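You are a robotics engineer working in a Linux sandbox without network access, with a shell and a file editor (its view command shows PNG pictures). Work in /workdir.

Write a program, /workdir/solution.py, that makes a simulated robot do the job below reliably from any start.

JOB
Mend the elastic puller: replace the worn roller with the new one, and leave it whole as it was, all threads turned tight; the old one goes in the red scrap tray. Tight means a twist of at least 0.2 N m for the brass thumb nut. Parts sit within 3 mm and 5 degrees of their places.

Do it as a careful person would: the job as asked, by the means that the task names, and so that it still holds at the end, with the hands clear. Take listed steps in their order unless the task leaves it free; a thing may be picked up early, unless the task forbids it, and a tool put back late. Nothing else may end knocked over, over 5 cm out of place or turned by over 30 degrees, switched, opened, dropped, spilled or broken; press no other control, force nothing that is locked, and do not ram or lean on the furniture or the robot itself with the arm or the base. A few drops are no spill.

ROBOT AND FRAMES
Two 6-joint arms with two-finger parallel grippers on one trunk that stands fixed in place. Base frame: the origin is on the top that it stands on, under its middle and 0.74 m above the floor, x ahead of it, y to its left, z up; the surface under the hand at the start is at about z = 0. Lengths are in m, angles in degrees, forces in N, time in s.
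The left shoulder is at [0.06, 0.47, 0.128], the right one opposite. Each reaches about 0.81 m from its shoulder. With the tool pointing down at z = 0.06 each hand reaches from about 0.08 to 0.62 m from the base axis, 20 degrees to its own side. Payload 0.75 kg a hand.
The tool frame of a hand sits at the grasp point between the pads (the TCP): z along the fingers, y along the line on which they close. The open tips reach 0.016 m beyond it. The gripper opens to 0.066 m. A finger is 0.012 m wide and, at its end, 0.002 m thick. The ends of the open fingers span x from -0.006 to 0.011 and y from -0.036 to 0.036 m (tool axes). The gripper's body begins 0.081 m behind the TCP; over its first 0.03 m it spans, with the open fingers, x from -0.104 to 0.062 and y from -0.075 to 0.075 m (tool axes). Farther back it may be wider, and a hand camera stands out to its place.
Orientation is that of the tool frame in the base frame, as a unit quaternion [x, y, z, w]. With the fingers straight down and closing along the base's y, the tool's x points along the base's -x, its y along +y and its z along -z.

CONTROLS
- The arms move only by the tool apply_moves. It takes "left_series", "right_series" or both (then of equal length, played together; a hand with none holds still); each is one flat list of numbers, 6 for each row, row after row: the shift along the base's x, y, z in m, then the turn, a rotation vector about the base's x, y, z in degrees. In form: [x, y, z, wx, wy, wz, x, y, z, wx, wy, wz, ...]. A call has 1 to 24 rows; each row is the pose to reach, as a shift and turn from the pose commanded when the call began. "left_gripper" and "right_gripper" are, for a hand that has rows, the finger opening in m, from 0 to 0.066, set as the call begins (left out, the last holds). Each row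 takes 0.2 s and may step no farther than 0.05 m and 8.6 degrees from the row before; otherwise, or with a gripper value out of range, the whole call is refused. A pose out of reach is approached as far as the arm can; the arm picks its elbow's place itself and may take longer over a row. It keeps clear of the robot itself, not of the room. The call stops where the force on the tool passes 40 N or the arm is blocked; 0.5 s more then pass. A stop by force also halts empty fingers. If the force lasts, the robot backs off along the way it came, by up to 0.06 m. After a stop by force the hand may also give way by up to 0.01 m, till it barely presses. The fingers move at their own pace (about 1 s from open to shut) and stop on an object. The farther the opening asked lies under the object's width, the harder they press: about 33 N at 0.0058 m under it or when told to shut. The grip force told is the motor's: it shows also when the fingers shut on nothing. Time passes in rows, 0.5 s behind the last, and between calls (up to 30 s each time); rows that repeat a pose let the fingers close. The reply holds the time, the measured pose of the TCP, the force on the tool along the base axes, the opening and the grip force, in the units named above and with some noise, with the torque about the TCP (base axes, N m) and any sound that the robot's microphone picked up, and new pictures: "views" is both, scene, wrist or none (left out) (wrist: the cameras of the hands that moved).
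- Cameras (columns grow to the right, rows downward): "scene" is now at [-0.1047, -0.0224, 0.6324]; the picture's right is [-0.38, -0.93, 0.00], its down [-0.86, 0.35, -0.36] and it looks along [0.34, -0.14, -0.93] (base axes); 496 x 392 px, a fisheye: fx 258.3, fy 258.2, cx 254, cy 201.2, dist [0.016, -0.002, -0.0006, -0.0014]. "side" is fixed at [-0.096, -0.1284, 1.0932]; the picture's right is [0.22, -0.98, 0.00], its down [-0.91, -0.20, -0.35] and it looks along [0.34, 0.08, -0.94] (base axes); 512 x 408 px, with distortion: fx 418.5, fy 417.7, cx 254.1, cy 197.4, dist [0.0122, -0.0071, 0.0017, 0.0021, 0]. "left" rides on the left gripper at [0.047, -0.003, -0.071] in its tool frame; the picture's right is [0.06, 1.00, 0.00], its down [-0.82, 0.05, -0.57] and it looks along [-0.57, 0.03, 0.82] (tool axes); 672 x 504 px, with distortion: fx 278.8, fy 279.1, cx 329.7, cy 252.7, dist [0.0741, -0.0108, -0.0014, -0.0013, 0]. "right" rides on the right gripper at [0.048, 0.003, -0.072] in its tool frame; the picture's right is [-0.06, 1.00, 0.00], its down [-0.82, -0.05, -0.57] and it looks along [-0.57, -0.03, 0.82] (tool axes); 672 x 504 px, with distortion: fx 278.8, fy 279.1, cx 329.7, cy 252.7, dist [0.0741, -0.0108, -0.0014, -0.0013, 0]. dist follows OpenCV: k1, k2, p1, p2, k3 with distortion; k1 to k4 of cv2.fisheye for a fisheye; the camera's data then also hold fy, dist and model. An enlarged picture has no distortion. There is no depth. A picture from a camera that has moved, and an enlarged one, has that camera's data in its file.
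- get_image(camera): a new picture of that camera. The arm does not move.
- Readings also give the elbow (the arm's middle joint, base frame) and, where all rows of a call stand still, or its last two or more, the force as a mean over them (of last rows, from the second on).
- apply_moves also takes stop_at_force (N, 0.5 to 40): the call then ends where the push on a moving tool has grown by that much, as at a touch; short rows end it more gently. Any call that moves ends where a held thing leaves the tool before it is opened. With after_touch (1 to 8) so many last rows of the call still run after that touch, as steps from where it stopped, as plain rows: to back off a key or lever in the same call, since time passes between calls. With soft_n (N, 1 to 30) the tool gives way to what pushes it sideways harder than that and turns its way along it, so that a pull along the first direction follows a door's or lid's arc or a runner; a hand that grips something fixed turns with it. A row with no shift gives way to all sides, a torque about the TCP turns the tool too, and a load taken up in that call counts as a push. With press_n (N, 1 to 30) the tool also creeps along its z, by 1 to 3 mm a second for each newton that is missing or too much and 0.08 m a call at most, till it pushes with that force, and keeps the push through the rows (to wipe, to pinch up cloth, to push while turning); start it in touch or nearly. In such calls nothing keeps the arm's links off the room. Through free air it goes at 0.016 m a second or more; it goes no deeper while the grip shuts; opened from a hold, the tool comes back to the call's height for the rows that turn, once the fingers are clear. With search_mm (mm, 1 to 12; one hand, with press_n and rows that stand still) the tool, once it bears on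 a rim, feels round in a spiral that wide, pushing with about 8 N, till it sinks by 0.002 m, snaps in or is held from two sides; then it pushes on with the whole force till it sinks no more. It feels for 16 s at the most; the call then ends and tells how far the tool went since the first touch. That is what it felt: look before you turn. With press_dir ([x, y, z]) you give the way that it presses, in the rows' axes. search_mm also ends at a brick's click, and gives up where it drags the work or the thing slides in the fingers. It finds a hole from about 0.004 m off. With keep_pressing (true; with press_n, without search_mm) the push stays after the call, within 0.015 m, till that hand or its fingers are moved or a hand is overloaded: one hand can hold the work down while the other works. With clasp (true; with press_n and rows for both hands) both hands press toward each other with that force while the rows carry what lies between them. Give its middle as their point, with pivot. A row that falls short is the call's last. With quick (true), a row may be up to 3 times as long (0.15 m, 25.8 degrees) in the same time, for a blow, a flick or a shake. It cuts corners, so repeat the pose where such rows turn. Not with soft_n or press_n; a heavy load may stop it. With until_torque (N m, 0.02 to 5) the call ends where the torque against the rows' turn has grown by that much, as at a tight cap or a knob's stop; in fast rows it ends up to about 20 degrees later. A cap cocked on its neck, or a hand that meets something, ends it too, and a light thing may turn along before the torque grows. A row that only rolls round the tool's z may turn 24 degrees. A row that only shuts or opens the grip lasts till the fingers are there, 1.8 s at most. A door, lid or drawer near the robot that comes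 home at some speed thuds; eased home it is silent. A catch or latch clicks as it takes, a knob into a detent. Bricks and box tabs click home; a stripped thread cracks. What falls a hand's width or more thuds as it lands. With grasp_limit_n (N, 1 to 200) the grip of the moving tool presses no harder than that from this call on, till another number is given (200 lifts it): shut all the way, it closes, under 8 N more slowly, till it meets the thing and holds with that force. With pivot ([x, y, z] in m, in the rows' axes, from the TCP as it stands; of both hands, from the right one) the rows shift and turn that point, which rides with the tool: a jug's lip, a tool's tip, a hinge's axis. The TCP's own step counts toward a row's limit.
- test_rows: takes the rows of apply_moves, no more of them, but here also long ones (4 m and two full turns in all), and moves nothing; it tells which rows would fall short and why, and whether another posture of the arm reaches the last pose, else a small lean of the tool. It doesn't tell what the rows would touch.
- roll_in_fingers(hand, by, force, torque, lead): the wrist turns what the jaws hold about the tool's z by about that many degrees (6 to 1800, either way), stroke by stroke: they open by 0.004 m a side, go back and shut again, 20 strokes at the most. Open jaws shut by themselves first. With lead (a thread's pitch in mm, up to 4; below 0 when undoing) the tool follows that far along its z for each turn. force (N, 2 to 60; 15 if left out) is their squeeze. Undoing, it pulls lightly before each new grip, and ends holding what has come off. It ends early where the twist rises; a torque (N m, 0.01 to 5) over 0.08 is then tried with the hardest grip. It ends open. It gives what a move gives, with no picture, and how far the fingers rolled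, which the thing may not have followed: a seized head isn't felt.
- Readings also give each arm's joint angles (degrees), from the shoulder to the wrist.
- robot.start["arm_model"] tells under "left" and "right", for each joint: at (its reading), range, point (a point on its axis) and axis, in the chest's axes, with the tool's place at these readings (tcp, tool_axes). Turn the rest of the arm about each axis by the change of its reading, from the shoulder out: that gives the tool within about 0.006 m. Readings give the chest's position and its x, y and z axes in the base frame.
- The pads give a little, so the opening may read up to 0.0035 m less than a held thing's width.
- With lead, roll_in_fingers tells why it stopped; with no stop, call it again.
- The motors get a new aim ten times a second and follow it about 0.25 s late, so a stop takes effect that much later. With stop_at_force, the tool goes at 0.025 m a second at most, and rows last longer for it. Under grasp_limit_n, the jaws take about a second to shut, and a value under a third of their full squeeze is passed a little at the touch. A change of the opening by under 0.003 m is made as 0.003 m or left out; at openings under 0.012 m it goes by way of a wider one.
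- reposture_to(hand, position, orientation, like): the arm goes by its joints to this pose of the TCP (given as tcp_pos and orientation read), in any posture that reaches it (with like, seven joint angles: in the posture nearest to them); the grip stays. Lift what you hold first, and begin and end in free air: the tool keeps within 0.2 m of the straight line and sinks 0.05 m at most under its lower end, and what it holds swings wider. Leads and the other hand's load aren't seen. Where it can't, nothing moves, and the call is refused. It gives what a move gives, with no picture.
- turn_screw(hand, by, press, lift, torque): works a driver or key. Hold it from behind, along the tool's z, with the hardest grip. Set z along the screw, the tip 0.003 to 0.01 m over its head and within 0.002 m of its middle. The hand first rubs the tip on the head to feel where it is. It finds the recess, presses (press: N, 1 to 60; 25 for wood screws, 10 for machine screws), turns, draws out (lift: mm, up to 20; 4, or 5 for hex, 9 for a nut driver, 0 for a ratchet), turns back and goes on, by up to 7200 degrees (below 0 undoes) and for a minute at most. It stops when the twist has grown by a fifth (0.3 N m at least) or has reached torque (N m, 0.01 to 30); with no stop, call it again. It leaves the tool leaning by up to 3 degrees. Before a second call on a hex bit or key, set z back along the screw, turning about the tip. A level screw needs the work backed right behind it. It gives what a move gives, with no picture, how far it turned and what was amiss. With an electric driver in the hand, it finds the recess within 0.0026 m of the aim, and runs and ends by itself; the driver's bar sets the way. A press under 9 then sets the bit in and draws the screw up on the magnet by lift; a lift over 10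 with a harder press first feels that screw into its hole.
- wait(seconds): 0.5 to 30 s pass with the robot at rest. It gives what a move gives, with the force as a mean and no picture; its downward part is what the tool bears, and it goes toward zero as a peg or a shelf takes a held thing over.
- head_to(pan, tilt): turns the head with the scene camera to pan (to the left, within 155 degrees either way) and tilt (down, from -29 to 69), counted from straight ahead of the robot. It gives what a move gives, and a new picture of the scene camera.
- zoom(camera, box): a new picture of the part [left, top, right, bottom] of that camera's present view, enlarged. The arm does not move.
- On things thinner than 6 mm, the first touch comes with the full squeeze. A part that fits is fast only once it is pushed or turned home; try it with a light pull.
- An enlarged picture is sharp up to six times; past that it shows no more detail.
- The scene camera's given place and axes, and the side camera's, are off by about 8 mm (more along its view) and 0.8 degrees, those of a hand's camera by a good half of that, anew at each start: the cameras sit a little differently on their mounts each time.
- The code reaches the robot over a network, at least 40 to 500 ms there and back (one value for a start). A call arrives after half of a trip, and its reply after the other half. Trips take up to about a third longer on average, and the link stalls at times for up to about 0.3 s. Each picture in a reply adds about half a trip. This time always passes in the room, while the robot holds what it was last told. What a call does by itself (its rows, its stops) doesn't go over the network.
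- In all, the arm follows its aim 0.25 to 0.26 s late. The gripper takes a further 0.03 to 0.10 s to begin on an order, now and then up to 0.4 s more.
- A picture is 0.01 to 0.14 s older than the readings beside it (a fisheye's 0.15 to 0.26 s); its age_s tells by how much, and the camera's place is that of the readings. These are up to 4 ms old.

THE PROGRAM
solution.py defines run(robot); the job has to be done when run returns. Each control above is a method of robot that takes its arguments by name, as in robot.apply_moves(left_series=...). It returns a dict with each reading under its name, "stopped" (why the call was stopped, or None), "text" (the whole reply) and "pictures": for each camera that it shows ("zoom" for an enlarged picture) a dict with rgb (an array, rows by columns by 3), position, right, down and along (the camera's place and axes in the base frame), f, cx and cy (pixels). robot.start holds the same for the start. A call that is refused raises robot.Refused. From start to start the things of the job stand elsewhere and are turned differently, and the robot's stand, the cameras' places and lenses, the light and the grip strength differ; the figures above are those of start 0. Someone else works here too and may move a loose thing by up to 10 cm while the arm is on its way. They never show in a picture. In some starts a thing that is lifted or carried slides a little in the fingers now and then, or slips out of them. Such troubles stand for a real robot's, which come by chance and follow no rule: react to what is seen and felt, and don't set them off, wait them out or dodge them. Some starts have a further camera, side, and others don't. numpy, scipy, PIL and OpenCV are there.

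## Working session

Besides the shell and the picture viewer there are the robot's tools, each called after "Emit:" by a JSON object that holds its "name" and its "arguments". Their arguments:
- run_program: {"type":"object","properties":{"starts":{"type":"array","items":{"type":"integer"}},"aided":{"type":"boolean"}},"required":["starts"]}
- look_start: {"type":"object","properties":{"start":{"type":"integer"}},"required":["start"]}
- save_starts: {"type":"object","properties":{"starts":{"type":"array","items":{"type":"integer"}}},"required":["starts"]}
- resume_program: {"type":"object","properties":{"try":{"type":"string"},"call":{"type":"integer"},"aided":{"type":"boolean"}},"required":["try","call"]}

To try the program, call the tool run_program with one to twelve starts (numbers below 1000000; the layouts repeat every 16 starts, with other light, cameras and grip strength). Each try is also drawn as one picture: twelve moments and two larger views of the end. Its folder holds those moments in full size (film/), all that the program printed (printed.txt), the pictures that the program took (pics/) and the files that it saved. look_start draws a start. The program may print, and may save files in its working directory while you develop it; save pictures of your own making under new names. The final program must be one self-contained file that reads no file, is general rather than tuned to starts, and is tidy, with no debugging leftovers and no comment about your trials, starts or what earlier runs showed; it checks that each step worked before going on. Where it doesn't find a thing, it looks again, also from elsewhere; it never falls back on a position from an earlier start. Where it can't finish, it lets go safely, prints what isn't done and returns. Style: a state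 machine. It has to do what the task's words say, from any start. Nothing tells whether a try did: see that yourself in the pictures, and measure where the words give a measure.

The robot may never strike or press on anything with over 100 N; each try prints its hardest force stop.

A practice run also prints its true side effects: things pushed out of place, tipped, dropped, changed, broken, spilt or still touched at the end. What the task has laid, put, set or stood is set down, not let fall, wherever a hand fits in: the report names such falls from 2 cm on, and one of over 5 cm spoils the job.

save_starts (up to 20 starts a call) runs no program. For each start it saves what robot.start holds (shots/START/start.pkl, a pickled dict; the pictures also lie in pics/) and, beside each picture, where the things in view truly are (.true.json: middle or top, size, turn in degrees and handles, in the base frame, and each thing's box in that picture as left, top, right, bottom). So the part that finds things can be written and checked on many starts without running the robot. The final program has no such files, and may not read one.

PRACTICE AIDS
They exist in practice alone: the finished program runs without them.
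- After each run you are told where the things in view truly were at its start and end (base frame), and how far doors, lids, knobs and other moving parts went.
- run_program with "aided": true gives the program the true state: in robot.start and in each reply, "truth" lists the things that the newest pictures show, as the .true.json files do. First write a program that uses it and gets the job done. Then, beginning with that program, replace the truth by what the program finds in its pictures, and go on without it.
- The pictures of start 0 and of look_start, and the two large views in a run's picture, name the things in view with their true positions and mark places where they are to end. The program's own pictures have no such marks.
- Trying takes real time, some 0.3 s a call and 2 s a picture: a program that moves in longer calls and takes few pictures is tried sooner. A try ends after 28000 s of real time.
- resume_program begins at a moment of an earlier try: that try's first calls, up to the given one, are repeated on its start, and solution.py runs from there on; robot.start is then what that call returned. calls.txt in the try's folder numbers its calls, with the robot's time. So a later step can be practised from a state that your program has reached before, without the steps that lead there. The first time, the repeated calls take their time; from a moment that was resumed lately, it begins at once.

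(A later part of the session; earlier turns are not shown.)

```bash
cd /workdir; cat src/00* 2>/dev/null; cat src/10_geometry.py src/20_models.py
```

```text
import cv2
import numpy as np
from scipy.spatial import ConvexHull, cKDTree
from scipy.spatial.transform import Rotation

# ---------------------------------------------------------------- geometry
# Lengths are in mm, poses are 4x4 matrices, small motions are [shift, rotation vector].

DEG = np.pi / 180
DOWN = np.diag([-1.0, 1.0, -1.0])
UP = np.array([0.0, 0.0, 1.0])
norm = np.linalg.norm


def rot(vector):
    return cv2.Rodrigues(np.asarray(vector, float))[0]


def rotvec(matrix):
    return Rotation.from_matrix(matrix).as_rotvec()


def pose(place=(0, 0, 0), turn=np.eye(3)):
    out = np.eye(4)
    out[:3, :3], out[:3, 3] = turn, place
    return out


def inv(frame):
    return pose(-frame[:3, :3].T @ frame[:3, 3], frame[:3, :3].T)


def carry(frame, points):
    return np.asarray(points, float) @ frame[:3, :3].T + frame[:3, 3]


def upright(x, y, z=0.0, yaw=0.0):
    return pose((x, y, z), rot(UP * yaw * DEG))


def hand_down(x, y, z, yaw):
    """Tool pose with the fingers straight down; at yaw 0 they close along the base's y."""
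    return pose((x, y, z), rot(UP * yaw * DEG) @ DOWN)


def yaw_of(frame):
    return np.arctan2(-frame[0, 1], frame[1, 1]) / DEG


def tilt_of(frame):
    return np.arccos(np.clip(frame[2, 2], -1, 1)) / DEG


def wrap(angle, period=360.0):
    return (angle + period / 2) % period - period / 2


def raised(frame, height):
    return pose(frame[:3, 3] + UP * height, frame[:3, :3])


def moved(frame, motion):
    """The frame after a small motion given in its own axes."""
    return frame @ pose(motion[:3], rot(motion[3:]))


def motion_to(frame, other):
    step = inv(frame) @ other
    return np.r_[step[:3, 3], rotvec(step[:3, :3])]


def spread(shift, turn):
    """Information matrix of a pose that is known to so many mm and degrees."""
    return np.diag(1 / np.r_[np.broadcast_to(shift, 3), np.broadcast_to(turn, 3) * DEG] ** 2)


class Solid:
    """A convex lump that hides what lies behind it."""

    def __init__(self, corners):
        self.corners = np.asarray(corners, float)
        self.planes = np.unique(ConvexHull(self.corners).equations.round(5), axis=0)

    def hides(self, eye, points, margin):
        start = points @ self.planes[:, :3].T + self.planes[:, 3] - margin
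        rate = (eye - points) @ self.planes[:, :3].T
        rate[np.abs(rate) < 1e-9] = 1e-9
        at = -start / rate
        enter = np.where(rate < 0, at, 0).max(1).clip(0)
        leave = np.where(rate > 0, at, 1).min(1).clip(None, 1)
        return enter < leave

    def distance(self, points):
        return (points @ self.planes[:, :3].T + self.planes[:, 3]).max(1)


class Shape:
    """A rigid thing as solids, and the edges by which it is recognised. Of a `plain` one only the contour is sure to show."""

    def __init__(self, plain=False):
        self.solids, self.curves, self.barrels, self.plain = [], [], [], plain

    def line(self, a, b, step=2.0):
        a, b = np.array(a, float), np.array(b, float)
        count = max(2, int(norm(b - a) / step + 0.37))
        share = (np.arange(count)[:, None] + 0.5) / count
        self.curves.append((a + share * (b - a), np.tile((b - a) / norm(b - a), (count, 1))))
        return self

    def ring(self, radius, z, x=0.0, y=0.0):
        angle = np.linspace(0, 2 * np.pi, 24 if radius < 7 else 64, endpoint=False)
        cos, sin, zero = np.cos(angle), np.sin(angle), 0 * angle
        self.curves.append((np.c_[x + radius * cos, y + radius * sin, z + zero], np.c_[-sin, cos, zero]))
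        return self

    def cylinder(self, radius, low, high, x=0.0, y=0.0, edges=("top", "foot", "sides")):
        angle = np.linspace(0, 2 * np.pi, 24, endpoint=False)
        self.solids.append(Solid([(x + radius * np.cos(a), y + radius * np.sin(a), z)
                                  for a in angle for z in (low, high)]))
        if "top" in edges:
            self.ring(radius, high, x, y)
        if "foot" in edges:
            self.ring(radius, low, x, y)
        if "sides" in edges:
            self.barrels.append((x, y, radius, low, high))
        return self

    def rectangle(self, xs, ys, z, corner=1.5, step=2.0):
        for x in xs:
            self.line((x, min(ys) + corner, z), (x, max(ys) - corner, z), step)
        for y in ys:
            self.line((min(xs) + corner, y, z), (max(xs) - corner, y, z), step)
        return self

    def box(self, xs, ys, zs):
        self.solids.append(Solid([(x, y, z) for x in xs for y in ys for z in zs]))
        return self

    def plus(self, other, at):
        """This shape together with another one that is shifted by `at`."""
        both, at = Shape(), np.asarray(at, float)
        both.solids = self.solids + [Solid(s.corners + at) for s in other.solids]
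        both.curves = self.curves + [(p + at, t) for p, t in other.curves]
        both.barrels = self.barrels + [(x + at[0], y + at[1], r, lo + at[2], hi + at[2])
                                       for x, y, r, lo, hi in other.barrels]
        return both

    def outline(self, eye):
        """Points, tangents and curve numbers of all edges, the barrels' sides as seen from `eye`."""
        curves = list(self.curves)
        for x, y, radius, low, high in self.barrels:
            away = max(np.hypot(eye[0] - x, eye[1] - y), radius)
            count = max(2, int((high - low) / 1.5 + 0.37))
            zs = low + (np.arange(count) + 1) / (count + 1) * (high - low)
            for side in (-1, 1):
                angle = np.arctan2(eye[1] - y, eye[0] - x) + side * np.arccos(radius / away)
                points = np.c_[0 * zs + x + radius * np.cos(angle), 0 * zs + y + radius * np.sin(angle), zs]
                curves.append((points, np.tile(UP, (count, 1))))
        numbers = np.concatenate([np.full(len(p), i) for i, (p, _) in enumerate(curves)])
        return np.vstack([p for p, _ in curves]), np.vstack([t for _, t in curves]), numbers

    def hides(self, eye, points, margin):
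        hidden = np.zeros(len(points), bool)
        for solid in self.solids:
            hidden |= solid.hides(eye, points, margin)
        return hidden

    def distance(self, points):
        return np.min([solid.distance(points) for solid in self.solids], axis=0)


# ---------------------------------------------------------------- the things, as they are made
# The world's frame is the puller's own: origin on the bench under the shaft, y along the bridge,
# the idler on the -x side. A loose thing has its origin in the middle of its underside.

STUD_Y, STUD_TOP, SHAFT_TOP, PLATE_TOP, PULLER_TOP = 54.0, 124.1, 130.0, 63.5, 137.0
TRAY_FLOOR = 4.0
STROKE_LEAD = 1.04
TIP = 16.0
WIDE_OPEN = 66.0


def frame_shape():
    shape, xs, ys, feet, square = Shape(), (-51.55, 33.6), (-75.25, 75.25), (-46.0, 28.0), (-5.0, 5.0)
    shape.box(xs, ys, (54.4, PLATE_TOP)).rectangle(xs, ys, PLATE_TOP, 3, 2.5).rectangle(xs, ys, 54.4, 3, 3)
    shape.cylinder(10.9, PLATE_TOP, 89.9, -33.0, edges=["top"]).cylinder(8.0, PLATE_TOP, 65.3, edges=["top"])
    shape.box(square, square, (65.3, 89.1)).rectangle(square, square, 89.1, 0.8, 1.5)
    shape.cylinder(3.9, 91.0, SHAFT_TOP - 1.5, edges=["sides"]).cylinder(2.83, SHAFT_TOP - 1.5, SHAFT_TOP, edges=["top"])
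    for side in (-1, 1):
        shape.cylinder(2.65, PLATE_TOP, 94.0, -28.3, side * 44.0, edges=["top", "sides"])
        shape.cylinder(7.83, PLATE_TOP, 106.0, 0, side * STUD_Y, edges=["top", "sides"])
        shape.cylinder(3.82, 106.0, STUD_TOP - 1, 0, side * STUD_Y, edges=["sides"])
        shape.cylinder(3.02, STUD_TOP - 1, STUD_TOP, 0, side * STUD_Y, edges=["top"])
        shape.box(feet, (side * 68, side * 75.25), (0, 54.4)).box(feet, (side * 68, side * 94.1), (0, 4))
        shape.line((feet[0] + 2, side * 94.1, 4), (feet[1] - 2, side * 94.1, 4), 4)
        for x in feet:
            shape.line((x, side * 80, 4), (x, side * 93, 4), 4)
        for x in (-36.6, 16.0):
            shape.cylinder(5.0, 4, 9.7, x, side * 84.3, edges=[]).ring(2.15, 9.7, x, side * 84.3)
    return shape


def wheel_shape():
    return Shape(plain=True).cylinder(14.86, 0, 16.5).cylinder(13.5, 16.5, 18, edges=["top"])


def nut_shape():
    shape = Shape().cylinder(7.5, 0, 8.2, edges=["foot", "sides"]).cylinder(12.67, 8.2, 17.7, edges=["foot", "sides"])
    return shape.cylinder(12.5, 17.7, 18, edges=["top"]).ring(4.46, 18)


def bridge_shape():
    shape, xs, ys = Shape(), (-13, 13), (-68, 68)
    shape.box(xs, ys, (0, 10)).rectangle(xs, ys, 10, 7).rectangle(xs, ys, 0, 7)
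    return shape.ring(4.36, 10).ring(4.23, 10, 0, STUD_Y).ring(4.23, 10, 0, -STUD_Y)


def flange_shape():
    shape = Shape(plain=True).cylinder(23.0, 0.4, 11.3, edges=["foot", "sides"])
    return shape.cylinder(22.6, 11.3, 12, edges=["top"]).ring(4.5, 12)


def roller_shape(radius, edges):
    shape, bore = Shape().cylinder(radius, 0.5, 25.3, edges=edges), (-5.2, 5.2)
    return shape.cylinder(19.45, 25.3, 26, edges=["top"]).ring(13.15, 26).rectangle(bore, bore, 26, 0.8, 1.0)


def tray_shape():
    shape, xs, ys = Shape(), (-54.7, 54.7), (-45.0, 45.0)
    shape.box(xs, ys, (0, TRAY_FLOOR)).rectangle(xs, ys, 30, 8, 3).rectangle(xs, ys, 0, 8, 4)
    for side in (-1, 1):
        shape.box((side * 52, side * 54.7), ys, (0, 30)).box(xs, (side * 42.3, side * 45), (0, 30))
    return shape


def finger_shape(width):
    shape = Shape()
    for side in (-1, 1):
        def at(x, y, z):
            return x, side * (width / 2 + y), z
        shape.line(at(7.6, -0.07, TIP), at(-0.2, -0.07, TIP), 0.5)
        shape.line(at(-1.18, -0.07, TIP), at(-21.61, 5.58, -40), 1.7)
        shape.line(at(8.59, 1.91, TIP), at(14.71, 14.72, -14), 1.2)
    return shape


def finger_corners(width, side):
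    tip = [(-1.2, 0, TIP), (8.6, 0, TIP), (8.6, 2, TIP), (-1.2, 2, TIP)]
    root = [(-29, 7, -60), (21, 7, -60), (24, 34, -60), (-29, 34, -60)]
    return np.array([(x, side * (width / 2 + y), z) for x, y, z in tip + root])


def finger_bulk(width):
    """What the fingers and their rail hide from the hand's camera."""
    shape = Shape().box((-33, 33), (-75, 75), (-90, -62))
    for side in (-1, 1):
        shape.solids.append(Solid(finger_corners(width, side)))
        shape.box((-29, 22), (side * (width / 2 + 16), side * 90), (-62, -20))
    return shape


def hand_points(width):
    """Points on the skin of the fingers, the rail, the housing and the camera, in the tool's frame."""
    points = []
    for side in (-1, 1):
        corners = finger_corners(width, side)
        for share in (0, 0.06, 0.13, 0.22, 0.33, 0.45, 0.6, 0.8, 1):
            ring = corners[:4] + share * (corners[4:] - corners[:4])
            points += [*ring, *(ring + np.roll(ring, 1, 0)) / 2]
    for xs, ys, zs in (((-33, 33), (-75, 75), [-81]), ((-104, -45), (-28, 28), [-81, -125]), ((38, 62), (-12, 14), [-65])):
        xs, ys = (np.linspace(a, b, int((b - a) / 10) + 2) for a, b in (xs, ys))
        points += [(x, y, z) for x in xs for y in ys for z in zs]
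    return np.array(points)


class Thing:
    """Something loose. `pose` is where it was last seen, or None; it looks the same when turned by `period`."""

    def __init__(self, name, shape, colour, half, height, period):
        self.name, self.shape, self.colour = name, shape, colour
        self.half, self.height, self.period = np.broadcast_to(half, 2), height, period
        self.pose = None


class Part(Thing):
    """A part of the puller. It is gripped with the TCP at `grasp`; `home` is its place, on a pin that ends at `pin_top`.

    It is `fitted` while it is on that pin, `lift` over its place, and `fast` once it is seated or tight there.
    """

    def __init__(self, name, shape, colour, half, height, period, grasp, home, pin_top):
        super().__init__(name, shape, colour, half, height, period)
        self.grasp, self.home, self.pin_top = grasp, upright(*home), pin_top
        self.width = 2 * self.half[0]
        self.opening = self.width + (9 if period == 90 else 12)
        self.fitted, self.lift, self.fast = True, 0.0, True


def make_parts():
    """The wheel, two nuts, the bridge, the flange, the worn roller and the new one."""
    parts = [Part("hand wheel", wheel_shape(), "black", 14.9, 18, 0, (2.0, 18), (0, 0, 119), SHAFT_TOP)]
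    for name, y in (("right thumb nut", -STUD_Y), ("left thumb nut", STUD_Y)):
        parts.append(Part(name, nut_shape(), "yellow", 12.7, 18, 0, (0.0, 23), (0, y, 116), STUD_TOP))
    parts.append(Part("bridge", bridge_shape(), "blue", (13, 68), 10, 180, (3.0, 18), (0, 0, 106), SHAFT_TOP))
    parts.append(Part("flange", flange_shape(), "white", 23, 12, 0, (2.5, 18), (0, 0, 92), SHAFT_TOP))
    parts.append(Part("worn roller", roller_shape(19.45, ["foot"]), "brown", 19.5, 26, 90, (2.0, 28), (0, 0, 66), SHAFT_TOP))
    parts.append(Part("new roller", roller_shape(19.95, ["foot", "sides"]), "orange", 20, 26, 90, (2.0, 28), (0, 0, 66), SHAFT_TOP))
    parts[-1].fitted = parts[-1].fast = False
    return parts
```

```bash
cd /workdir; cat src/30_vision.py src/40_arm.py
```

```text
# ---------------------------------------------------------------- pictures

class View:
    """One picture with its lens, and its camera's pose as the robot tells it."""

    def __init__(self, picture):
        self.rgb = picture["rgb"]
        self.height, self.width = self.rgb.shape[:2]
        self.focal = np.array([picture["f"], picture.get("fy", picture["f"])], float)
        self.centre = np.array([picture["cx"], picture["cy"]], float)
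        self.fisheye = picture.get("model") == "fisheye"
        self.dist = np.array(picture.get("dist", np.zeros(5)), float)
        axes = np.c_[picture["right"], picture["down"], picture["along"]]
        self.told = pose(np.array(picture["position"]) * 1000, Rotation.from_matrix(axes).as_matrix())
        self.smooth = cv2.GaussianBlur(self.rgb.astype(np.float32), (0, 0), 0.6)
        self.tone = np.log(self.smooth + 120)

    def project(self, points):
        """Pixels of points that are given in the camera's frame."""
        points = np.atleast_2d(points)
        depth = np.maximum(points[:, 2], 1e-3)
        x, y = points[:, 0] / depth, points[:, 1] / depth
        r2 = x * x + y * y
        if self.fisheye:
            r = np.sqrt(r2) + 1e-12
            angle = np.arctan(r)
            scale = angle * (1 + sum(k * angle ** (2 * i + 2) for i, k in enumerate(self.dist[:4]))) / r
            return np.c_[x * scale, y * scale] * self.focal + self.centre
        k1, k2, p1, p2, k3 = self.dist
        r2 = np.minimum(r2, 4.0)
        scale = 1 + r2 * (k1 + r2 * (k2 + r2 * k3))
        return np.c_[x * scale + 2 * p1 * x * y + p2 * (r2 + 2 * x * x),
                     y * scale + p1 * (r2 + 2 * y * y) + 2 * p2 * x * y] * self.focal + self.centre

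    def rays(self, pixels):
        """Lines of sight, in the camera's frame, through these pixels."""
        pixels = np.asarray(pixels, float).reshape(-1, 1, 2)
        lens = np.array([[self.focal[0], 0, self.centre[0]], [0, self.focal[1], self.centre[1]], [0, 0, 1]])
        undo = cv2.fisheye.undistortPoints if self.fisheye else cv2.undistortPoints
        flat = undo(pixels, lens, self.dist[:4] if self.fisheye else self.dist).reshape(-1, 2)
        return np.c_[flat, np.ones(len(flat))]

    def on_level(self, camera, pixels, z):
        """Where these pixels lie if they show something at height z."""
        rays = self.rays(pixels) @ camera[:3, :3].T
        return camera[:3, 3] + rays * ((z - camera[2, 3]) / np.minimum(rays[:, 2:], -1e-3))

    def shows(self, pixels, border=3):
        return ((pixels >= border) & (pixels <= [self.width - 1 - border, self.height - 1 - border])).all(-1)

    @staticmethod
    def sample(image, pixels):
        pixels = pixels.astype(np.float32)
        return cv2.remap(image, pixels[..., 0], pixels[..., 1], cv2.INTER_LINEAR, borderMode=cv2.BORDER_REPLICATE)


class Outline:
    """The edges of a shape that a view should show, with their pixels and normals."""

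    def __init__(self, view, shape, seen, covers=()):
        eye = inv(seen)[:3, 3]
        points, tangents, numbers = shape.outline(eye)
        ahead = carry(seen, points)
        pixels = view.project(ahead)
        along = view.project(carry(seen, points + 0.05 * tangents)) - pixels
        stretch = norm(along, axis=1) + 1e-12
        along /= stretch[:, None]
        keep = view.shows(pixels, 5) & (ahead[:, 2] > 25) & (stretch * ahead[:, 2] > 0.012 * view.focal[0])
        keep[keep] = ~shape.hides(eye, points[keep], -0.15)
        for cover, where, margin in covers:
            back = inv(where)
            keep[keep] = ~cover.hides(back[:3, 3], carry(back, ahead[keep]), margin)
        index = np.flatnonzero(keep)
        crowded = np.zeros(len(points), bool)
        if len(index):
            a, b = index[cKDTree(pixels[index]).query_pairs(3.0, output_type="ndarray")].T
            twins = (numbers[a] != numbers[b]) & (np.abs((along[a] * along[b]).sum(1)) > 0.8)
            crowded[a[twins]] = crowded[b[twins]] = True
        self.index, self.numbers, self.crowded = index, numbers[index], crowded[index]
        self.points, self.pixels, self.along = points[index], pixels[index], along[index]
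        self.normals = self.along[:, ::-1] * [1, -1]

    def contour(self, view, shape, seen):
        """Which of the points have the background on one side."""
        back = inv(seen)
        beside = [carry(back, 2000 * view.rays(self.pixels + side * self.normals)) for side in (-2, 2)]
        return ~(shape.hides(back[:3, 3], beside[0], 0) & shape.hides(back[:3, 3], beside[1], 0))

    def match(self, view, reach):
        """For each point: how far along its normal the likeliest edge lies, and how clear it is (0 to 1)."""
        steps = np.arange(-reach - 1.5, reach + 1.51, 0.5)
        spots = self.pixels[:, None] + steps[None, :, None] * self.normals[:, None]
        profile = sum(view.sample(view.tone, spots + side * self.along[:, None]) for side in (-1.2, 0, 1.2)) / 3
        slope = norm(profile[:, 3:] - profile[:, :-3], axis=2)
        where = (steps[3:] + steps[:-3])[1:-1] / 2
        left, middle, right = slope[:, :-2], slope[:, 1:-1], slope[:, 2:]
        merit = np.sqrt(middle) * (middle >= left) * (middle > right) * np.exp(-0.7 * (where / reach) ** 2)
        rows, best = np.arange(len(merit)), merit.argmax(1)
        left, middle, right = left[rows, best], middle[rows, best], right[rows, best]
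        offset = where[best] + (0.25 * (left - right) / np.minimum(left - 2 * middle + right, -1e-6)).clip(-0.3, 0.3)
        return offset, ((middle - 0.025) / 0.05).clip(0, 1) * (merit[rows, best] > 0)


class Fit:
    """Fits a shape's pose in the camera's frame (`seen`) to the edges of a view.

    `share` is the part of the expected edges that was found, `info` what the picture alone tells of the pose.
    """

    def __init__(self, view, shape, guess, prior, covers=(), reaches=(7, 4, 2.5, 1.5), begin=None):
        self.seen = guess if begin is None else begin
        self.share, self.count, self.info = 0.0, 0.0, np.zeros((6, 6))
        for reach in reaches:
            outline = Outline(view, shape, self.seen, covers)
            if len(outline.points) < 12:
                self.share = self.count = 0.0
                return
            offset, clear = outline.match(view, reach)
            found = outline.pixels + offset[:, None] * outline.normals
            weight = clear * np.where(outline.crowded, 0.15, 1.0) / (0.7 + 0.15 * reach) ** 2
            for scale in (1.0, 0.7, 0.45, 0.3):
                miss = self.miss(view, outline, found, self.seen)
                slopes = np.array([(self.miss(view, outline, found, moved(self.seen, 1e-4 * e)) - miss) / 1e-4
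                                   for e in np.eye(6)]).T
                trust = weight / (1 + (miss / (scale * reach + 0.15)) ** 2) ** 2
                self.info = slopes.T @ (slopes * trust[:, None])
                pull = prior @ motion_to(self.seen, guess) - slopes.T @ (trust * miss)
                self.seen = moved(self.seen, np.linalg.solve(self.info + prior, pull))
        self.outline, self.found = outline, found
        self.hits = clear * (np.abs(self.miss(view, outline, found, self.seen)) < 0.9)
        sure = outline.contour(view, shape, self.seen) if shape.plain else np.ones(len(clear), bool)
        self.count, self.share = self.hits.sum(), self.hits[sure].sum() / max(sure.sum(), 12)

    @staticmethod
    def miss(view, outline, found, seen):
        return ((view.project(carry(seen, outline.points)) - found) * outline.normals).sum(1)


def likely_poses(view, shape, guesses, radius, covers, count):
    """Slides the expected outlines up to `radius` pixels over the view; gives the poses where they suit best."""
    soft = cv2.GaussianBlur(view.tone, (0, 0), 1.2)
    gx, gy = (cv2.Sobel(soft, cv2.CV_32F, *order) / 8 for order in ((1, 0), (0, 1)))
    xx, xy, yy = (gx * gx).sum(2), (gx * gy).sum(2), (gy * gy).sum(2)
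    power = xx + yy + 1e-9
    clear = ((np.sqrt(power) - 0.008) / 0.035).clip(0, 1) / power
    maps = [np.pad(cv2.GaussianBlur(m * clear, (0, 0), 1.2), radius) for m in (xx - yy, 2 * xy)]
    size, ranked = 2 * radius + 1, []
    for guess in guesses:
        outline = Outline(view, shape, guess, covers)
        if len(outline.points) < 12:
            continue
        score = np.zeros((size, size), np.float32)
        for (u, v), (nx, ny) in zip(outline.pixels.round().astype(int), outline.normals):
            score += (nx * nx - ny * ny) * maps[0][v:v + size, u:u + size] + 2 * nx * ny * maps[1][v:v + size, u:u + size]
        middle = carry(guess, outline.points).mean(0)
        for _ in range(count):
            _, merit, _, (u, v) = cv2.minMaxLoc(score)
            cv2.circle(score, (u, v), 5, -1e6, -1)
            ray = view.rays(view.project(middle) + [u - radius, v - radius])[0]
            ranked.append((merit, pose(turn=rot(np.cross(middle / norm(middle), ray / norm(ray)))) @ guess))
    return [seen for _, seen in sorted(ranked, key=lambda pair: -pair[0])[:count]]


def search(view, shape, guess, prior, radius, covers=(), count=3, motions=(np.zeros(6),)):
    """The best fit of a shape whose place in the view is known only to `radius` pixels and one of these motions."""
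    begins = likely_poses(view, shape, [moved(guess, motion) for motion in motions], radius, covers, count)
    fits = [Fit(view, shape, guess, prior, covers, (9, 6, 4, 2.5, 1.5), begin) for begin in begins or [guess]]
    return max(fits, key=lambda fit: fit.count)


def spins(angles):
    return [np.r_[0, 0, 0, 0, 0, angle * DEG] for angle in angles]


def strongest_shift(view, shape, guess, reach, step):
    """The pose, shifted by up to `reach` mm along each axis, at which a shape's outline has the most contrast."""
    outline, soft = Outline(view, shape, guess), cv2.GaussianBlur(view.tone.mean(2), (0, 0), 1.5)
    steps = np.arange(-reach, reach + 0.1, step)
    shifts = np.array(np.meshgrid(steps, steps, steps)).reshape(3, -1).T
    points = carry(guess, outline.points) + shifts[:, None]
    pixels = view.project(points.reshape(-1, 3)).reshape(len(shifts), -1, 2)
    contrast = view.sample(soft, pixels + 2.5 * outline.normals) - view.sample(soft, pixels - 2.5 * outline.normals)
    merit = sum(np.abs(contrast[:, outline.numbers == number].mean(1)) for number in set(outline.numbers))
    return pose(shifts[merit.argmax()]) @ guess


# ---------------------------------------------------------------- the arm

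class Setback(Exception):
    """A step did not work as planned."""


class Chain:
    """The right arm's joints, as the robot describes them."""

    JOINTS = [0, 1, 3, 4, 5, 6]

    def __init__(self, start):
        model, chest = start["arm_model"]["right"], np.array(start["chest position"])
        self.home = np.array(model["at"])[self.JOINTS] * DEG
        self.limits = np.array(model["range"])[self.JOINTS] * DEG
        self.points = (np.array(model["point"])[self.JOINTS] + chest) * 1000
        axes = np.array(model["axis"])[self.JOINTS]
        self.axes = axes / norm(axes, axis=1)[:, None]
        self.tool = pose((model["tcp"] + chest) * 1000, Rotation.from_matrix(np.transpose(model["tool_axes"])).as_matrix())
        self.axes[5] = self.tool[:3, 2] * np.sign(self.axes[5] @ self.tool[:3, 2])
        self.points[5] = self.tool[:3, 3]
        self.wrist = carry(inv(self.tool), self.points[4])
        self.stretch = norm(self.points[2] - self.points[1]) + norm(self.points[4] - self.points[2])

    def spare(self, tool):
        """How much farther the wrist could get from the shoulder."""
        return self.stretch - norm(carry(tool, self.wrist) - self.points[1])

    def forward(self, joints):
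        """The tool's pose and the Jacobian."""
        link, axes, points = np.eye(4), [], []
        for axis, point, angle in zip(self.axes, self.points, joints - self.home):
            axes.append(link[:3, :3] @ axis)
            points.append(carry(link, point))
            turn = rot(axis * angle)
            link = link @ pose(point - turn @ point, turn)
        tool = link @ self.tool
        return tool, np.vstack([np.cross(axes, tool[:3, 3] - points).T, np.transpose(axes)])

    def inverse(self, goal, joints):
        for _ in range(40):
            tool, jacobian = self.forward(joints)
            step = np.linalg.lstsq(jacobian, np.r_[(goal - tool)[:3, 3], rotvec(goal[:3, :3] @ tool[:3, :3].T)], None)[0]
            joints = joints + step / max(1.0, np.abs(step).max() / 0.4)
            if np.abs(step).max() < 1e-4:
                return joints
        raise Setback("a pose is out of the arm's reach")


class Calibration:
    """Kalman filter for what the readings leave out: joint offsets, sag, the camera's seat and the base's place."""

    UNITS = np.r_[[DEG] * 8, [1] * 3, [DEG] * 3, [1] * 3, [DEG] * 3]
    DOUBT = np.r_[1, 0.7, 0.7, 3.5, 3.5, 4, 0.15, 0.15, [6] * 3, [0.6] * 3, 15, 15, 2, 0.1, 0.1, 3]
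    DRIFT = np.r_[[0.003] * 3, [0.008] * 3, [0] * 8, [0.03] * 3, [0] * 3]

    def __init__(self, chain, seat, base):
        self.chain, self.told_seat, self.told_base = chain, seat, base
        self.errors, self.doubt = np.zeros(20), np.diag((self.DOUBT * self.UNITS) ** 2)

    def seat(self, errors=None):
        errors = self.errors if errors is None else errors
        return pose(self.told_seat[:3, 3] + errors[8:11], rot(errors[11:14]) @ self.told_seat[:3, :3])

    def base(self, errors=None):
        errors = self.errors if errors is None else errors
        return pose(errors[14:17], rot(errors[17:20])) @ self.told_base

    def offsets(self, joints, errors):
        levers = -self.chain.forward(joints)[1][2, 1:3]
        return errors[:6] + np.r_[0, errors[6:8] * (levers / [430, 330] - 1), 0, 0, 0]

    def tool(self, joints, errors=None):
        """Where the tool truly is in the world at these joint readings."""
        errors = self.errors if errors is None else errors
        return self.base(errors) @ self.chain.forward(joints + self.offsets(joints, errors))[0]

    def joints(self, tool, near):
        """The joint readings at which the tool truly has this pose."""
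        true = self.chain.inverse(inv(self.base()) @ tool, near + self.errors[:6])
        return true - self.offsets(true - self.errors[:6], self.errors)

    def slopes(self, predict):
        now = predict(self.errors)
        return now, np.array([motion_to(now, predict(self.errors + 1e-3 * unit * e)) / (1e-3 * unit)
                              for unit, e in zip(self.UNITS, np.eye(20))]).T

    def expect(self, predict, noise):
        """A pose that the filter predicts, and its information matrix."""
        now, slopes = self.slopes(predict)
        return now, np.linalg.inv(4 * (slopes @ self.doubt @ slopes.T + noise))

    def learn(self, predict, fit, noise):
        before = self.errors
        self.doubt = self.doubt + np.diag((self.DRIFT * self.UNITS) ** 2)
        noise = noise + np.linalg.inv(fit.info + spread(100, 30))
        for _ in range(3):
            now, slopes = self.slopes(predict)
            gain = self.doubt @ slopes.T @ np.linalg.inv(slopes @ self.doubt @ slopes.T + noise)
            self.errors = before + gain @ (motion_to(now, fit.seen) + slopes @ (self.errors - before))
        self.doubt = self.doubt - gain @ slopes @ self.doubt
        self.doubt = (self.doubt + self.doubt.T) / 2


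class Hand:
    """Moves the right hand to true poses in spite of the joints' friction.

    A joint that turns trails its aim by its `band` and rests `bias` off it; both are learnt from free moves.
    """

    BAND = np.array([0.28, 0.65, 0.38, 0.16, 0.16, 0.3]) * DEG
    SPARE = 12.0
    SHAKE = [1.5, -1.4, 1.3, -1.2, 1.1, -1.0, 0.9, -0.8]

    def __init__(self, robot):
        self.robot, self.chain = robot, Chain(robot.start)
        seat = inv(self.told_tool(robot.start)) @ View(robot.start["pictures"]["right"]).told
        self.calibration = Calibration(self.chain, seat, np.eye(4))
        self.bias, self.band = np.zeros(6), self.BAND.copy()
        self.doubt = np.tile(np.diag([0.6, 0.08]) ** 2 * DEG ** 2, (6, 1, 1))
        self.note(robot.start)
        self.aim = self.joints

    @staticmethod
    def told_tool(reply):
        return pose(np.array(reply["right_tcp_pos"]) * 1000, Rotation.from_quat(reply["right_orientation"]).as_matrix())

    @property
    def tool(self):
        return self.calibration.tool(self.joints)

    @property
    def width(self):
        return self.reply["right_width"] * 1000

    @property
    def twist(self):
        """The torque that resists a clockwise turn, with the wrist's friction in it."""
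        return self.reply["right_torque"][2]

    @property
    def push(self):
        return self.reply["right_ft_force"][2]

    def holds(self):
        return self.width > 5 and self.reply["right_finger_force"] > 5

    def heard(self, sound):
        return any(line.startswith("heard") and sound in line for line in self.reply["text"].splitlines())

    def note(self, reply):
        self.reply = reply
        self.joints = self.chain.inverse(self.told_tool(reply), np.array(reply["right_joint angles"])[Chain.JOINTS] * DEG)
        return reply

    def call(self, control, **arguments):
        try:
            return self.note(getattr(self.robot, control)(**arguments))
        except self.robot.Refused as refusal:
            raise Setback(f"{control} was refused: {refusal}") from refusal

    def lose_aim(self):
        """After the robot has steered by itself, all that is known of its aim is that it is near the tool."""
        self.aim = self.joints - self.bias
        self.doubt[:, 0, 0] += (2 * self.BAND) ** 2

    def send(self, aims, width=None, **options):
        """Plays a list of joint aims as rows; tells whether they ran to their end."""
        if width is not None:
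            options["right_gripper"] = float(np.clip(width, 0, WIDE_OPEN)) / 1000
        rows = []
        for before, aim in zip([self.aim, *aims], aims):
            step = self.chain.forward((before + aim) / 2)[1] @ (aim - before)
            most = 16 if np.abs(aim - before)[:5].max() < 1e-9 else 8
            count = int(max(1, np.ceil(norm(step[:3]) / 45), np.ceil(norm(step[3:]) / (most * DEG))))
            rows += [before + (aim - before) * (i + 1) / count for i in range(count)]
        while rows:
            origin, series = self.chain.forward(self.aim)[0], []
            for aim in rows[:24]:
                if np.abs(aim - self.aim).sum() > 170 * DEG and series:
                    break
                row = self.chain.forward(aim)[0]
                series += [*(row - origin)[:3, 3] / 1000, *rotvec(row[:3, :3] @ origin[:3, :3].T) / DEG]
            self.call("apply_moves", right_series=[round(float(v), 6) for v in series], **options)
            self.aim, rows = rows[len(series) // 6 - 1], rows[len(series) // 6:]
            if self.reply["stopped"]:
                self.lose_aim()
                return False
        return True

    def take_aim(self):
        """In free air: sets the robot's own aim to a pose that is known exactly."""
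        tool = self.chain.forward(self.aim)[0]
        like = [float(a) for a in np.insert(self.aim, 2, 0) / DEG]
        self.call("reposture_to", hand="right", position=(tool[:3, 3] / 1000).tolist(), like=like,
                  orientation=Rotation.from_matrix(tool[:3, :3]).as_quat().tolist())

    def roll(self, angle, **options):
        """Turns the last joint alone, to this reading."""
        return self.send([np.r_[self.aim[:5], angle * DEG]], **options)

    def spare(self, tool):
        return self.chain.spare(inv(self.calibration.base()) @ tool)

    def last_joint(self, tool):
        """About what the last joint reads at this pose, in degrees."""
        def reading(frame):
            wrist = carry(inv(self.calibration.base()) @ frame, self.chain.wrist) - self.chain.points[1]
            return np.arctan2(wrist[1], wrist[0]) / DEG - yaw_of(frame)
        return wrap(self.joints[5] / DEG + reading(tool) - reading(self.tool))

    def reaches(self, tool):
        return self.spare(tool) > self.SPARE and abs(self.last_joint(tool)) < 160

    def route(self, corners, step):
        """Joint readings along straight lines through these poses; the lines dip where they leave the arm's reach."""
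        route, here, last = [self.joints], self.tool, self.joints[5] / DEG
        for corner in corners:
            shift, spin = (corner - here)[:3, 3], yaw_of(corner) - yaw_of(here)
            lean = rotvec(corner[:3, :3] @ (rot(UP * spin * DEG) @ here[:3, :3]).T)
            roll = self.last_joint(corner) - last
            spin = wrap(spin + roll) - roll
            count = int(max(1, np.ceil(norm(shift) / step), np.ceil((abs(spin) + norm(lean) / DEG) / 6.5)))
            for share in np.arange(1, count + 1) / count:
                tool = pose(here[:3, 3] + share * shift, rot(share * lean) @ rot(UP * share * spin * DEG) @ here[:3, :3])
                while self.spare(tool) < self.SPARE - 3 and tool[2, 3] > 60:
                    tool = raised(tool, -1)
                route.append(self.calibration.joints(tool, route[-1]))
            here, last = corner, last + roll
        return np.array(route)

    def drive(self, route, free=True, least=0.03 * DEG, **options):
        """Follows a route of joint readings with each turning joint aimed ahead by its band, and ends unstrained."""
        begin, way, aims = self.joints, np.zeros(6), []
        for before, joints in zip(route, route[1:]):
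            way = np.where(np.abs(joints - before) > least, np.sign(joints - before), way)
            aims.append(joints - self.bias + way * self.band)
        if not self.send(aims + [aims[-1]] * 2 + [route[-1] - self.bias], **options):
            return False
        self.doubt[:, 0, 0] += (0.02 * np.abs(route[-1] - begin).max()) ** 2 + (0.01 * DEG) ** 2
        for j in np.flatnonzero(way) if free else []:
            miss, slope = self.joints[j] - route[-1][j], np.array([1, -way[j]])
            gain = self.doubt[j] @ slope / (slope @ self.doubt[j] @ slope + (0.12 * DEG) ** 2)
            self.bias[j] += gain[0] * miss
            self.band[j] = np.clip(self.band[j] + gain[1] * miss, 0.4 * self.BAND[j], 2 * self.BAND[j])
            self.doubt[j] -= np.outer(gain, slope @ self.doubt[j])
        return True

    def glide(self, *corners, step=25.0, free=True, **options):
        if not self.drive(self.route(corners, step), free, **options):
            raise Setback("a move was stopped: " + str(self.reply["stopped"]))

    def shake(self, wiggle=0.0):
        """A dying tremor about the aim, which frees the joints from their friction; the wrist may wiggle with it."""
        aim, tremor = self.aim, self.band * [1, 1, -1, 1, -1, 1]
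        rolls = wiggle * np.sin(np.arange(1, len(self.SHAKE) + 1) * 2 * np.pi / len(self.SHAKE))
        return self.send([aim + size * tremor + np.eye(6)[5] * roll for size, roll in zip(self.SHAKE, rolls)] + [aim])

    def settle(self):
        """In free air: finds out anew where the joints rest."""
        self.shake()
        self.bias = self.joints - self.aim
        self.doubt[:, 0, :] = self.doubt[:, :, 0] = 0
        self.doubt[:, 0, 0] = (0.15 * DEG) ** 2

    def go(self, goal, across=1.0, upward=1.5, turn=0.7, point=(0, 0, 0), step=25.0, tries=12):
        """Goes to a pose in free air and corrects until a point of the tool meets it within these mm and degrees."""
        for _ in range(tries + 1):
            tool = self.tool
            miss = np.r_[carry(goal, point) - carry(tool, point), rotvec(goal[:3, :3] @ tool[:3, :3].T)]
            if norm(miss[:2]) < across and abs(miss[2]) < upward and norm(miss[3:]) < turn * DEG:
                return True
            if norm(miss[:3]) > 5 or norm(miss[3:]) > 2 * DEG:
                self.glide(goal, step=step)
            else:
                self.nudge(miss, [across, across, upward, *[turn * DEG] * 3], point)
        return False

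    def nudge(self, motion, leeway, point, free=True):
        """A small motion of a point of the tool, in the world's axes, by as few joints as the leeway allows."""
        turn = self.calibration.base()[:3, :3]
        jacobian = self.chain.forward(self.joints + self.calibration.errors[:6])[1]
        shifts, turns = turn @ jacobian[:3], turn @ jacobian[3:]
        shifts = shifts + np.cross(turns.T, self.tool[:3, :3] @ np.asarray(point, float)).T
        leeway = np.array(leeway)
        steps = self.fewest_turns(np.vstack([shifts, turns]) / leeway[:, None], motion / leeway)
        if not self.drive(np.array([self.joints, self.joints + steps]), free, least=1e-6):
            raise Setback("a move was stopped: " + str(self.reply["stopped"]))

    @staticmethod
    def fewest_turns(jacobian, miss):
        """Joint steps that mend a miss; as each joint that turns adds scatter, as few as will do."""
        best, cost = np.zeros(6), np.inf
        for pick in range(1, 64):
            used = [j for j in range(6) if pick >> j & 1]
            steps = np.linalg.lstsq(jacobian[:, used], miss, None)[0]
            total = norm(jacobian[:, used] @ steps - miss) ** 2 + 0.3 * norm(jacobian[:, used] * 0.08 * DEG) ** 2
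            if total < cost:
                best, cost = np.zeros(6), total
                best[used] = steps
        return best

    def grip(self, width, limit=200.0):
        self.send([self.aim] * 3, width, grasp_limit_n=limit)

    def look(self):
        """A new picture of the hand's camera. Its told place is a second reading of the joints."""
        view = View(self.robot.get_image(camera="right")["pictures"]["right"])
        again = self.chain.inverse(view.told @ inv(self.calibration.told_seat), self.joints)
        self.joints = 0.3 * self.joints + 0.7 * again
        return view
```

```bash
cd /workdir; cat src/50_scene.py
```

```text
# ---------------------------------------------------------------- finding things by their colour

HUES = {"red": (5, 24, 0.35, 9), "orange": (-45, 18, 0.45, 9), "brown": (-35, 25, 0.2, -0.3),
        "yellow": (-82, 18, 0.4, 9), "blue": (140, 35, 0.3, 9)}
BENCH_TO_GREY = np.array([0.10, 0.125, 0.0])


def tints(view):
    """For each pixel the logarithms of red over green, of blue over green, and of green."""
    levels = np.log(cv2.GaussianBlur(view.smooth, (0, 0), 0.8) + 10)
    return np.dstack([levels[..., 0] - levels[..., 1], levels[..., 2] - levels[..., 1], levels[..., 1]])


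def bench_tint(views):
    """The commonest greenish tint in the part of these views that the fingers leave free."""
    samples = np.vstack([tints(view)[:view.height // 3:3, ::3].reshape(-1, 3) for view in views])
    green = (-samples[:, :2].mean(1)).clip(0.01, 0.15)
    counts, reds, blues = np.histogram2d(*samples[:, :2].T, 120, [(-0.6, 0.6)] * 2, weights=green ** 2)
    red, blue = np.unravel_index(cv2.GaussianBlur(counts, (0, 0), 1.5).argmax(), counts.shape)
    return np.median(samples[norm(samples[:, :2] - [reds[red], blues[blue]], axis=1) < 0.04], axis=0)


def coloured(tint, colour):
    """Which of these tints, taken relative to the bench's, are of a colour."""
    if colour == "bench":
        return (tint[..., :2].mean(-1) < 0.04) & (np.abs(tint[..., 0] - tint[..., 1]) < 0.16) & (tint[..., 2] > -1.3)
    red, blue, light = np.moveaxis(tint - BENCH_TO_GREY, -1, 0)
    strength = np.hypot(red, blue)
    if colour == "white":
        return (strength < 0.1) & (light > -0.4)
    if colour == "black":
        return (strength < 0.16) & (red + blue > -0.12) & (light < -0.3)
    hue, leeway, least, lightest = HUES[colour]
    return (np.abs(wrap(np.arctan2(blue, red) / DEG - hue)) < leeway) & (strength > least) & (light < lightest)


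def level_grid(xs, ys, z, cell):
    """Points of a level grid; its rows run along x and its columns along y."""
    x, y = np.meshgrid(np.arange(*xs, cell), np.arange(*ys, cell), indexing="ij")
    return np.dstack([x, y, 0 * x + z]).astype(float)


def within(points, half):
    """Which points lie over a disc or, where `half` has two sizes, over a rectangle."""
    if half[0] == half[1]:
        return norm(points[..., :2], axis=-1) <= half[0]
    return (np.abs(points[..., :2]) <= half).all(-1)


def footprint(half, yaw, cell, size):
    span = (-size * cell, size * cell + 0.1)
    return within(level_grid(span, span, 0, cell) @ rot(UP * yaw * DEG), half).astype(np.float32)


def likely_places(mask, cell, half, count):
    """Where a mask fills a footprint and not its surroundings: a list of (merit, row, column, yaw)."""
    half, merits = np.array(half, float), []
    size, yaws = int((norm(half) + 19) / cell), [0] if half[0] == half[1] else range(-90, 90, 6)
    for yaw in yaws:
        inner = footprint(half, yaw, cell, size)
        outer = footprint(half + 13, yaw, cell, size) - footprint(half + 5, yaw, cell, size)
        kernel = inner / inner.sum() - 0.6 * outer / outer.sum()
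        merits.append(cv2.filter2D(mask.astype(np.float32), -1, kernel, borderType=cv2.BORDER_CONSTANT))
    best, turn, places = np.max(merits, 0), np.argmax(merits, 0), []
    for _ in range(count):
        _, merit, _, (column, row) = cv2.minMaxLoc(best)
        places.append((merit, row, column, yaws[turn[row, column]]))
        cv2.circle(best, (column, row), int(half.max() / cell) + 2, -1, -1)
    return places


def puller_guesses(view, puller):
    """Poses in the base frame where a view from the head shows something like the puller, the likeliest first."""
    grid = level_grid((60, 600), (-500, 300), 113, 3)
    pixels = view.project(carry(inv(view.told), grid.reshape(-1, 3))).reshape(*grid.shape[:2], 2)
    colours = view.sample(view.smooth, pixels) + 20
    blue = ((np.log(colours[..., 2] / colours[..., 0]) - 0.3) / 0.5).clip(0, 1) * view.shows(pixels)
    fits = [search(view, puller, inv(view.told) @ upright(*grid[row, column, :2], 0, yaw + flip), spread([15, 15, 8], [1, 1, 6]), 6)
            for merit, row, column, yaw in likely_places(blue, 3, (13, 45), 3) if merit > 0.15 for flip in (0, 180)]
    places = [view.told @ fit.seen for fit in sorted(fits, key=lambda fit: -fit.share) if fit.share > 0.5]
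    return [upright(*place[:2, 3], 0, yaw_of(place)) for place in places]


# ---------------------------------------------------------------- what is known of the bench

class Scene:
    """The puller, its parts, the tray, and a map of the bench round them.

    Its views are those of the hand's camera, with their `camera` pose in the world and the hand's `covers`.
    """

    CELL, XS, YS = 3.0, (-420, 330), (-450, 360)
    GAP = 28.0

    def __init__(self):
        self.frame, self.parts, self.built = frame_shape(), make_parts(), {}
        self.tray = Thing("scrap tray", tray_shape(), "red", (54.7, 45), 30, 180)
        self.grid = level_grid(self.XS, self.YS, 0, self.CELL)
        self.bare, self.heights = np.zeros(self.grid.shape[:2], bool), np.zeros(self.grid.shape[:2])
        self.robot, self.tint = Shape(), None

    def puller(self, but=None):
        """The frame with the parts that are on it."""
        fitted = tuple(part.fitted and part is not but for part in self.parts)
        if fitted not in self.built:
            shape = self.frame
            for part in (part for part, on in zip(self.parts, fitted) if on):
                shape = shape.plus(part.shape, part.home[:3, 3])
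            self.built[fitted] = shape
        return self.built[fitted]

    def loose(self, but=None):
        """The things that lie about at known places."""
        things = [self.tray] + [part for part in self.parts if not part.fitted]
        return [thing for thing in things if thing.pose is not None and thing is not but]

    def covers(self, view, but):
        world = inv(view.camera)
        others = [(thing.shape, world @ thing.pose, 0.0) for thing in self.loose(but)]
        return view.covers + [(self.puller(but), world, 0.0)] + others

    def in_tray(self, place, margin=0.0):
        return self.tray.pose is not None and within(carry(inv(self.tray.pose), place[:3, 3]), self.tray.half - margin)

    def footprints(self, margin, but=None):
        taken = within(self.grid + [9, 0, 0], np.array([43, 94]) + margin)
        for thing in self.loose(but):
            taken |= within(carry(inv(thing.pose), self.grid), thing.half + margin)
        return taken

    def tints_at(self, view, z, covers=None):
        """A view's tints, relative to the bench's, laid out on the map at height z; and where they count."""
        small = self.grid[::2, ::2].reshape(-1, 3) + UP * z
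        ahead = carry(inv(view.camera), small)
        open_ = view.shows(view.project(ahead)) & (ahead[:, 2] > 0.55 * norm(ahead, axis=1))
        for cover, where, margin in covers or view.covers + [(self.puller(), inv(view.camera), 1.0)]:
            back = inv(where)
            open_[open_] = ~cover.hides(back[:3, 3], carry(back, ahead[open_]), margin)
        open_ = open_.reshape(self.grid[::2, ::2].shape[:2]).repeat(2, 0).repeat(2, 1)
        pixels = view.project(carry(inv(view.camera), self.grid.reshape(-1, 3) + UP * z))
        return view.sample(tints(view), pixels.reshape(*open_.shape, 2)) - self.tint, open_

    def chart(self, views):
        """Maps where the bench is bare. Tape counts as bare."""
        self.tint = bench_tint(views) if self.tint is None else self.tint
        self.bare[:] = False
        for view in views:
            tint, open_ = self.tints_at(view, 0)
            flat = (open_ & (coloured(tint, "bench") | coloured(tint, "yellow"))).astype(np.uint8)
            flat = cv2.morphologyEx(cv2.medianBlur(flat, 3), cv2.MORPH_CLOSE, np.ones((3, 3)))
            self.bare |= cv2.morphologyEx(flat, cv2.MORPH_OPEN, np.ones((5, 5))) > 0
        _, labels, sizes, _ = cv2.connectedComponentsWithStats((self.bare | self.footprints(10)).astype(np.uint8))
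        self.bare &= sizes[labels, cv2.CC_STAT_AREA] > 1000

    def raise_heights(self):
        """What is neither bare nor known is taken to rise steeply from its rim, as a leaning leaflet does."""
        strange = ~(self.bare | self.footprints(14))
        depth = cv2.distanceTransform(strange.astype(np.uint8), cv2.DIST_L2, 3) * self.CELL
        self.heights = (2.0 * depth).clip(0, 270)

    def cell_of(self, points):
        index = ((points[..., :2] - [self.XS[0], self.YS[0]]) / self.CELL).round().astype(int)
        return tuple(np.moveaxis(index.clip(0, np.array(self.bare.shape) - 1), -1, 0))

    def clearance(self, points, but=None):
        """How near these points come to anything but the bench."""
        gaps = [self.puller(but).distance(points).min(), self.robot.distance(points).min()]
        gaps += [thing.shape.distance(carry(inv(thing.pose), points)).min() for thing in self.loose(but)]
        heights = self.heights[self.cell_of(points)]
        return min(*gaps, np.where(heights > 12, 0.45 * (points[:, 2] - heights), 99).min())

    def locate(self, thing, view, guess, shift, radius, tilt=0.7, spin=2.0):
        """Fits a thing near a guessed pose; gives its pose in the world and the fit."""
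        seen, prior = inv(view.camera) @ guess, spread(shift, [tilt, tilt, spin])
        turns = np.arange(-spin, spin + 0.1, 6) if thing.period and spin > 5 else [0]
        fit = search(view, thing.shape, seen, prior, radius, self.covers(view, thing), 3, spins(turns))
        return view.camera @ fit.seen, fit

    def stands_free(self, thing, place):
        """Whether a thing could be at this place: in no other thing, and with bench or known things round it."""
        for other in self.loose(thing):
            if other is not self.tray and within(carry(inv(other.pose), place[:3, 3]), other.half + 4):
                return False
        local = carry(inv(place), self.grid)
        rim = within(local, thing.half + 24) & ~within(local, thing.half + 12)
        return (self.bare | self.footprints(6, thing))[rim].mean() > 0.4

    def sightings(self, thing, view):
        """Places where a view shows a thing standing on the bench or in the tray: a list of (merit, pose)."""
        tint, open_ = self.tints_at(view, thing.height * (0.6 if thing is self.tray else 0.9))
        found = []
        for merit, row, column, yaw in likely_places(coloured(tint, thing.colour) & open_, self.CELL, thing.half, 4):
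            guess = upright(*self.grid[row, column, :2], 0, yaw)
            if merit < 0.25 or not self.stands_free(thing, guess):
                continue
            if thing is not self.tray and self.in_tray(guess):
                guess = raised(guess, TRAY_FLOOR)
            for turn in (0, 90) if thing is self.tray else (0,):
                place, fit = self.locate(thing, view, guess @ upright(0, 0, 0, turn), (8, 8, 0.7), 10,
                                         spin=45 if thing.period == 90 else 6)
                if fit.share > 0.55 and fit.count > 30:
                    found.append((fit.share * fit.count ** 0.25 * merit ** 0.5, upright(*place[:2, 3], guess[2, 3], yaw_of(place))))
        return found

    def find(self, things, views):
        """Maps the bench and finds these things on it; gives those that no view shows."""
        for thing in things:
            thing.pose = None
        self.chart(views)
        for thing in things:
            sightings = [sighting for view in views for sighting in self.sightings(thing, view)]
            if sightings:
                thing.pose = max(sightings, key=lambda sighting: sighting[0])[1]
        self.raise_heights()
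        return [thing for thing in things if thing.pose is None]

    def lift_of(self, part, view):
        """How high over its place a view shows a part on its pin; None if it does not show it there."""
        turns = range(-45, 45, 15) if part.period == 90 else [0]
        motions = [np.r_[0, 0, lift, 0, 0, turn * DEG] for lift in np.arange(0, part.pin_top - part.home[2, 3] + 2, 4) for turn in turns]
        prior = spread((0.6, 0.6, 30), (0.7, 0.7, 40 if part.period == 90 else 3))
        fit = search(view, part.shape, inv(view.camera) @ part.home, prior, 3, self.covers(view, part), 5, motions)
        place = inv(part.home) @ view.camera @ fit.seen
        return place[2, 3] if fit.share > 0.6 and norm(place[:2, 3]) < 2.5 and place[2, 3] > -2 else None

    def is_clear(self, view, part, place):
        """Whether a view shows bare bench round a place; the map takes note of what is not."""
        tint, open_ = self.tints_at(view, 0, [(shape, where, 4.0) for shape, where, _ in self.covers(view, part)])
        spot = open_ & within(carry(inv(place), self.grid), part.half + 16)
        taken = (spot & ~coloured(tint, "bench") & ~coloured(tint, "yellow")).astype(np.uint8)
        taken = cv2.morphologyEx(taken, cv2.MORPH_OPEN, np.ones((3, 3))) > 0
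        self.bare &= ~taken
        return not taken.any()

    def tray_places(self):
        shifts = sorted(((x, y) for x in (0, -12, 12, -24, 24) for y in (0, -12, 12)), key=norm)
        return [self.tray.pose @ pose((x, y, TRAY_FLOOR)) for x, y in shifts]

    def parking_places(self, part):
        """Poses at which a part would stand free on the bench, the nearest to the puller first."""
        taken = (~self.bare | self.footprints(0, part)).astype(np.float32)
        size, places = int((norm(part.half) + 1.5 * self.GAP) / self.CELL), []
        for yaw in (0, 90) if part.period == 180 else (0,):
            kernel = footprint(part.half + self.GAP, yaw, self.CELL, size)
            free = cv2.filter2D(taken, -1, kernel, borderType=cv2.BORDER_REPLICATE) < 3
            places += [(x, y, yaw) for x, y, _ in self.grid[::4, ::4][free[::4, ::4]]]
        places.sort(key=lambda place: np.hypot(*place[:2]) + 1.5 * max(place[0] + 20, 0) + 1.5 * max(place[1] - 40, 0))
        return [upright(x, y, 0, yaw) for x, y, yaw in places]
```

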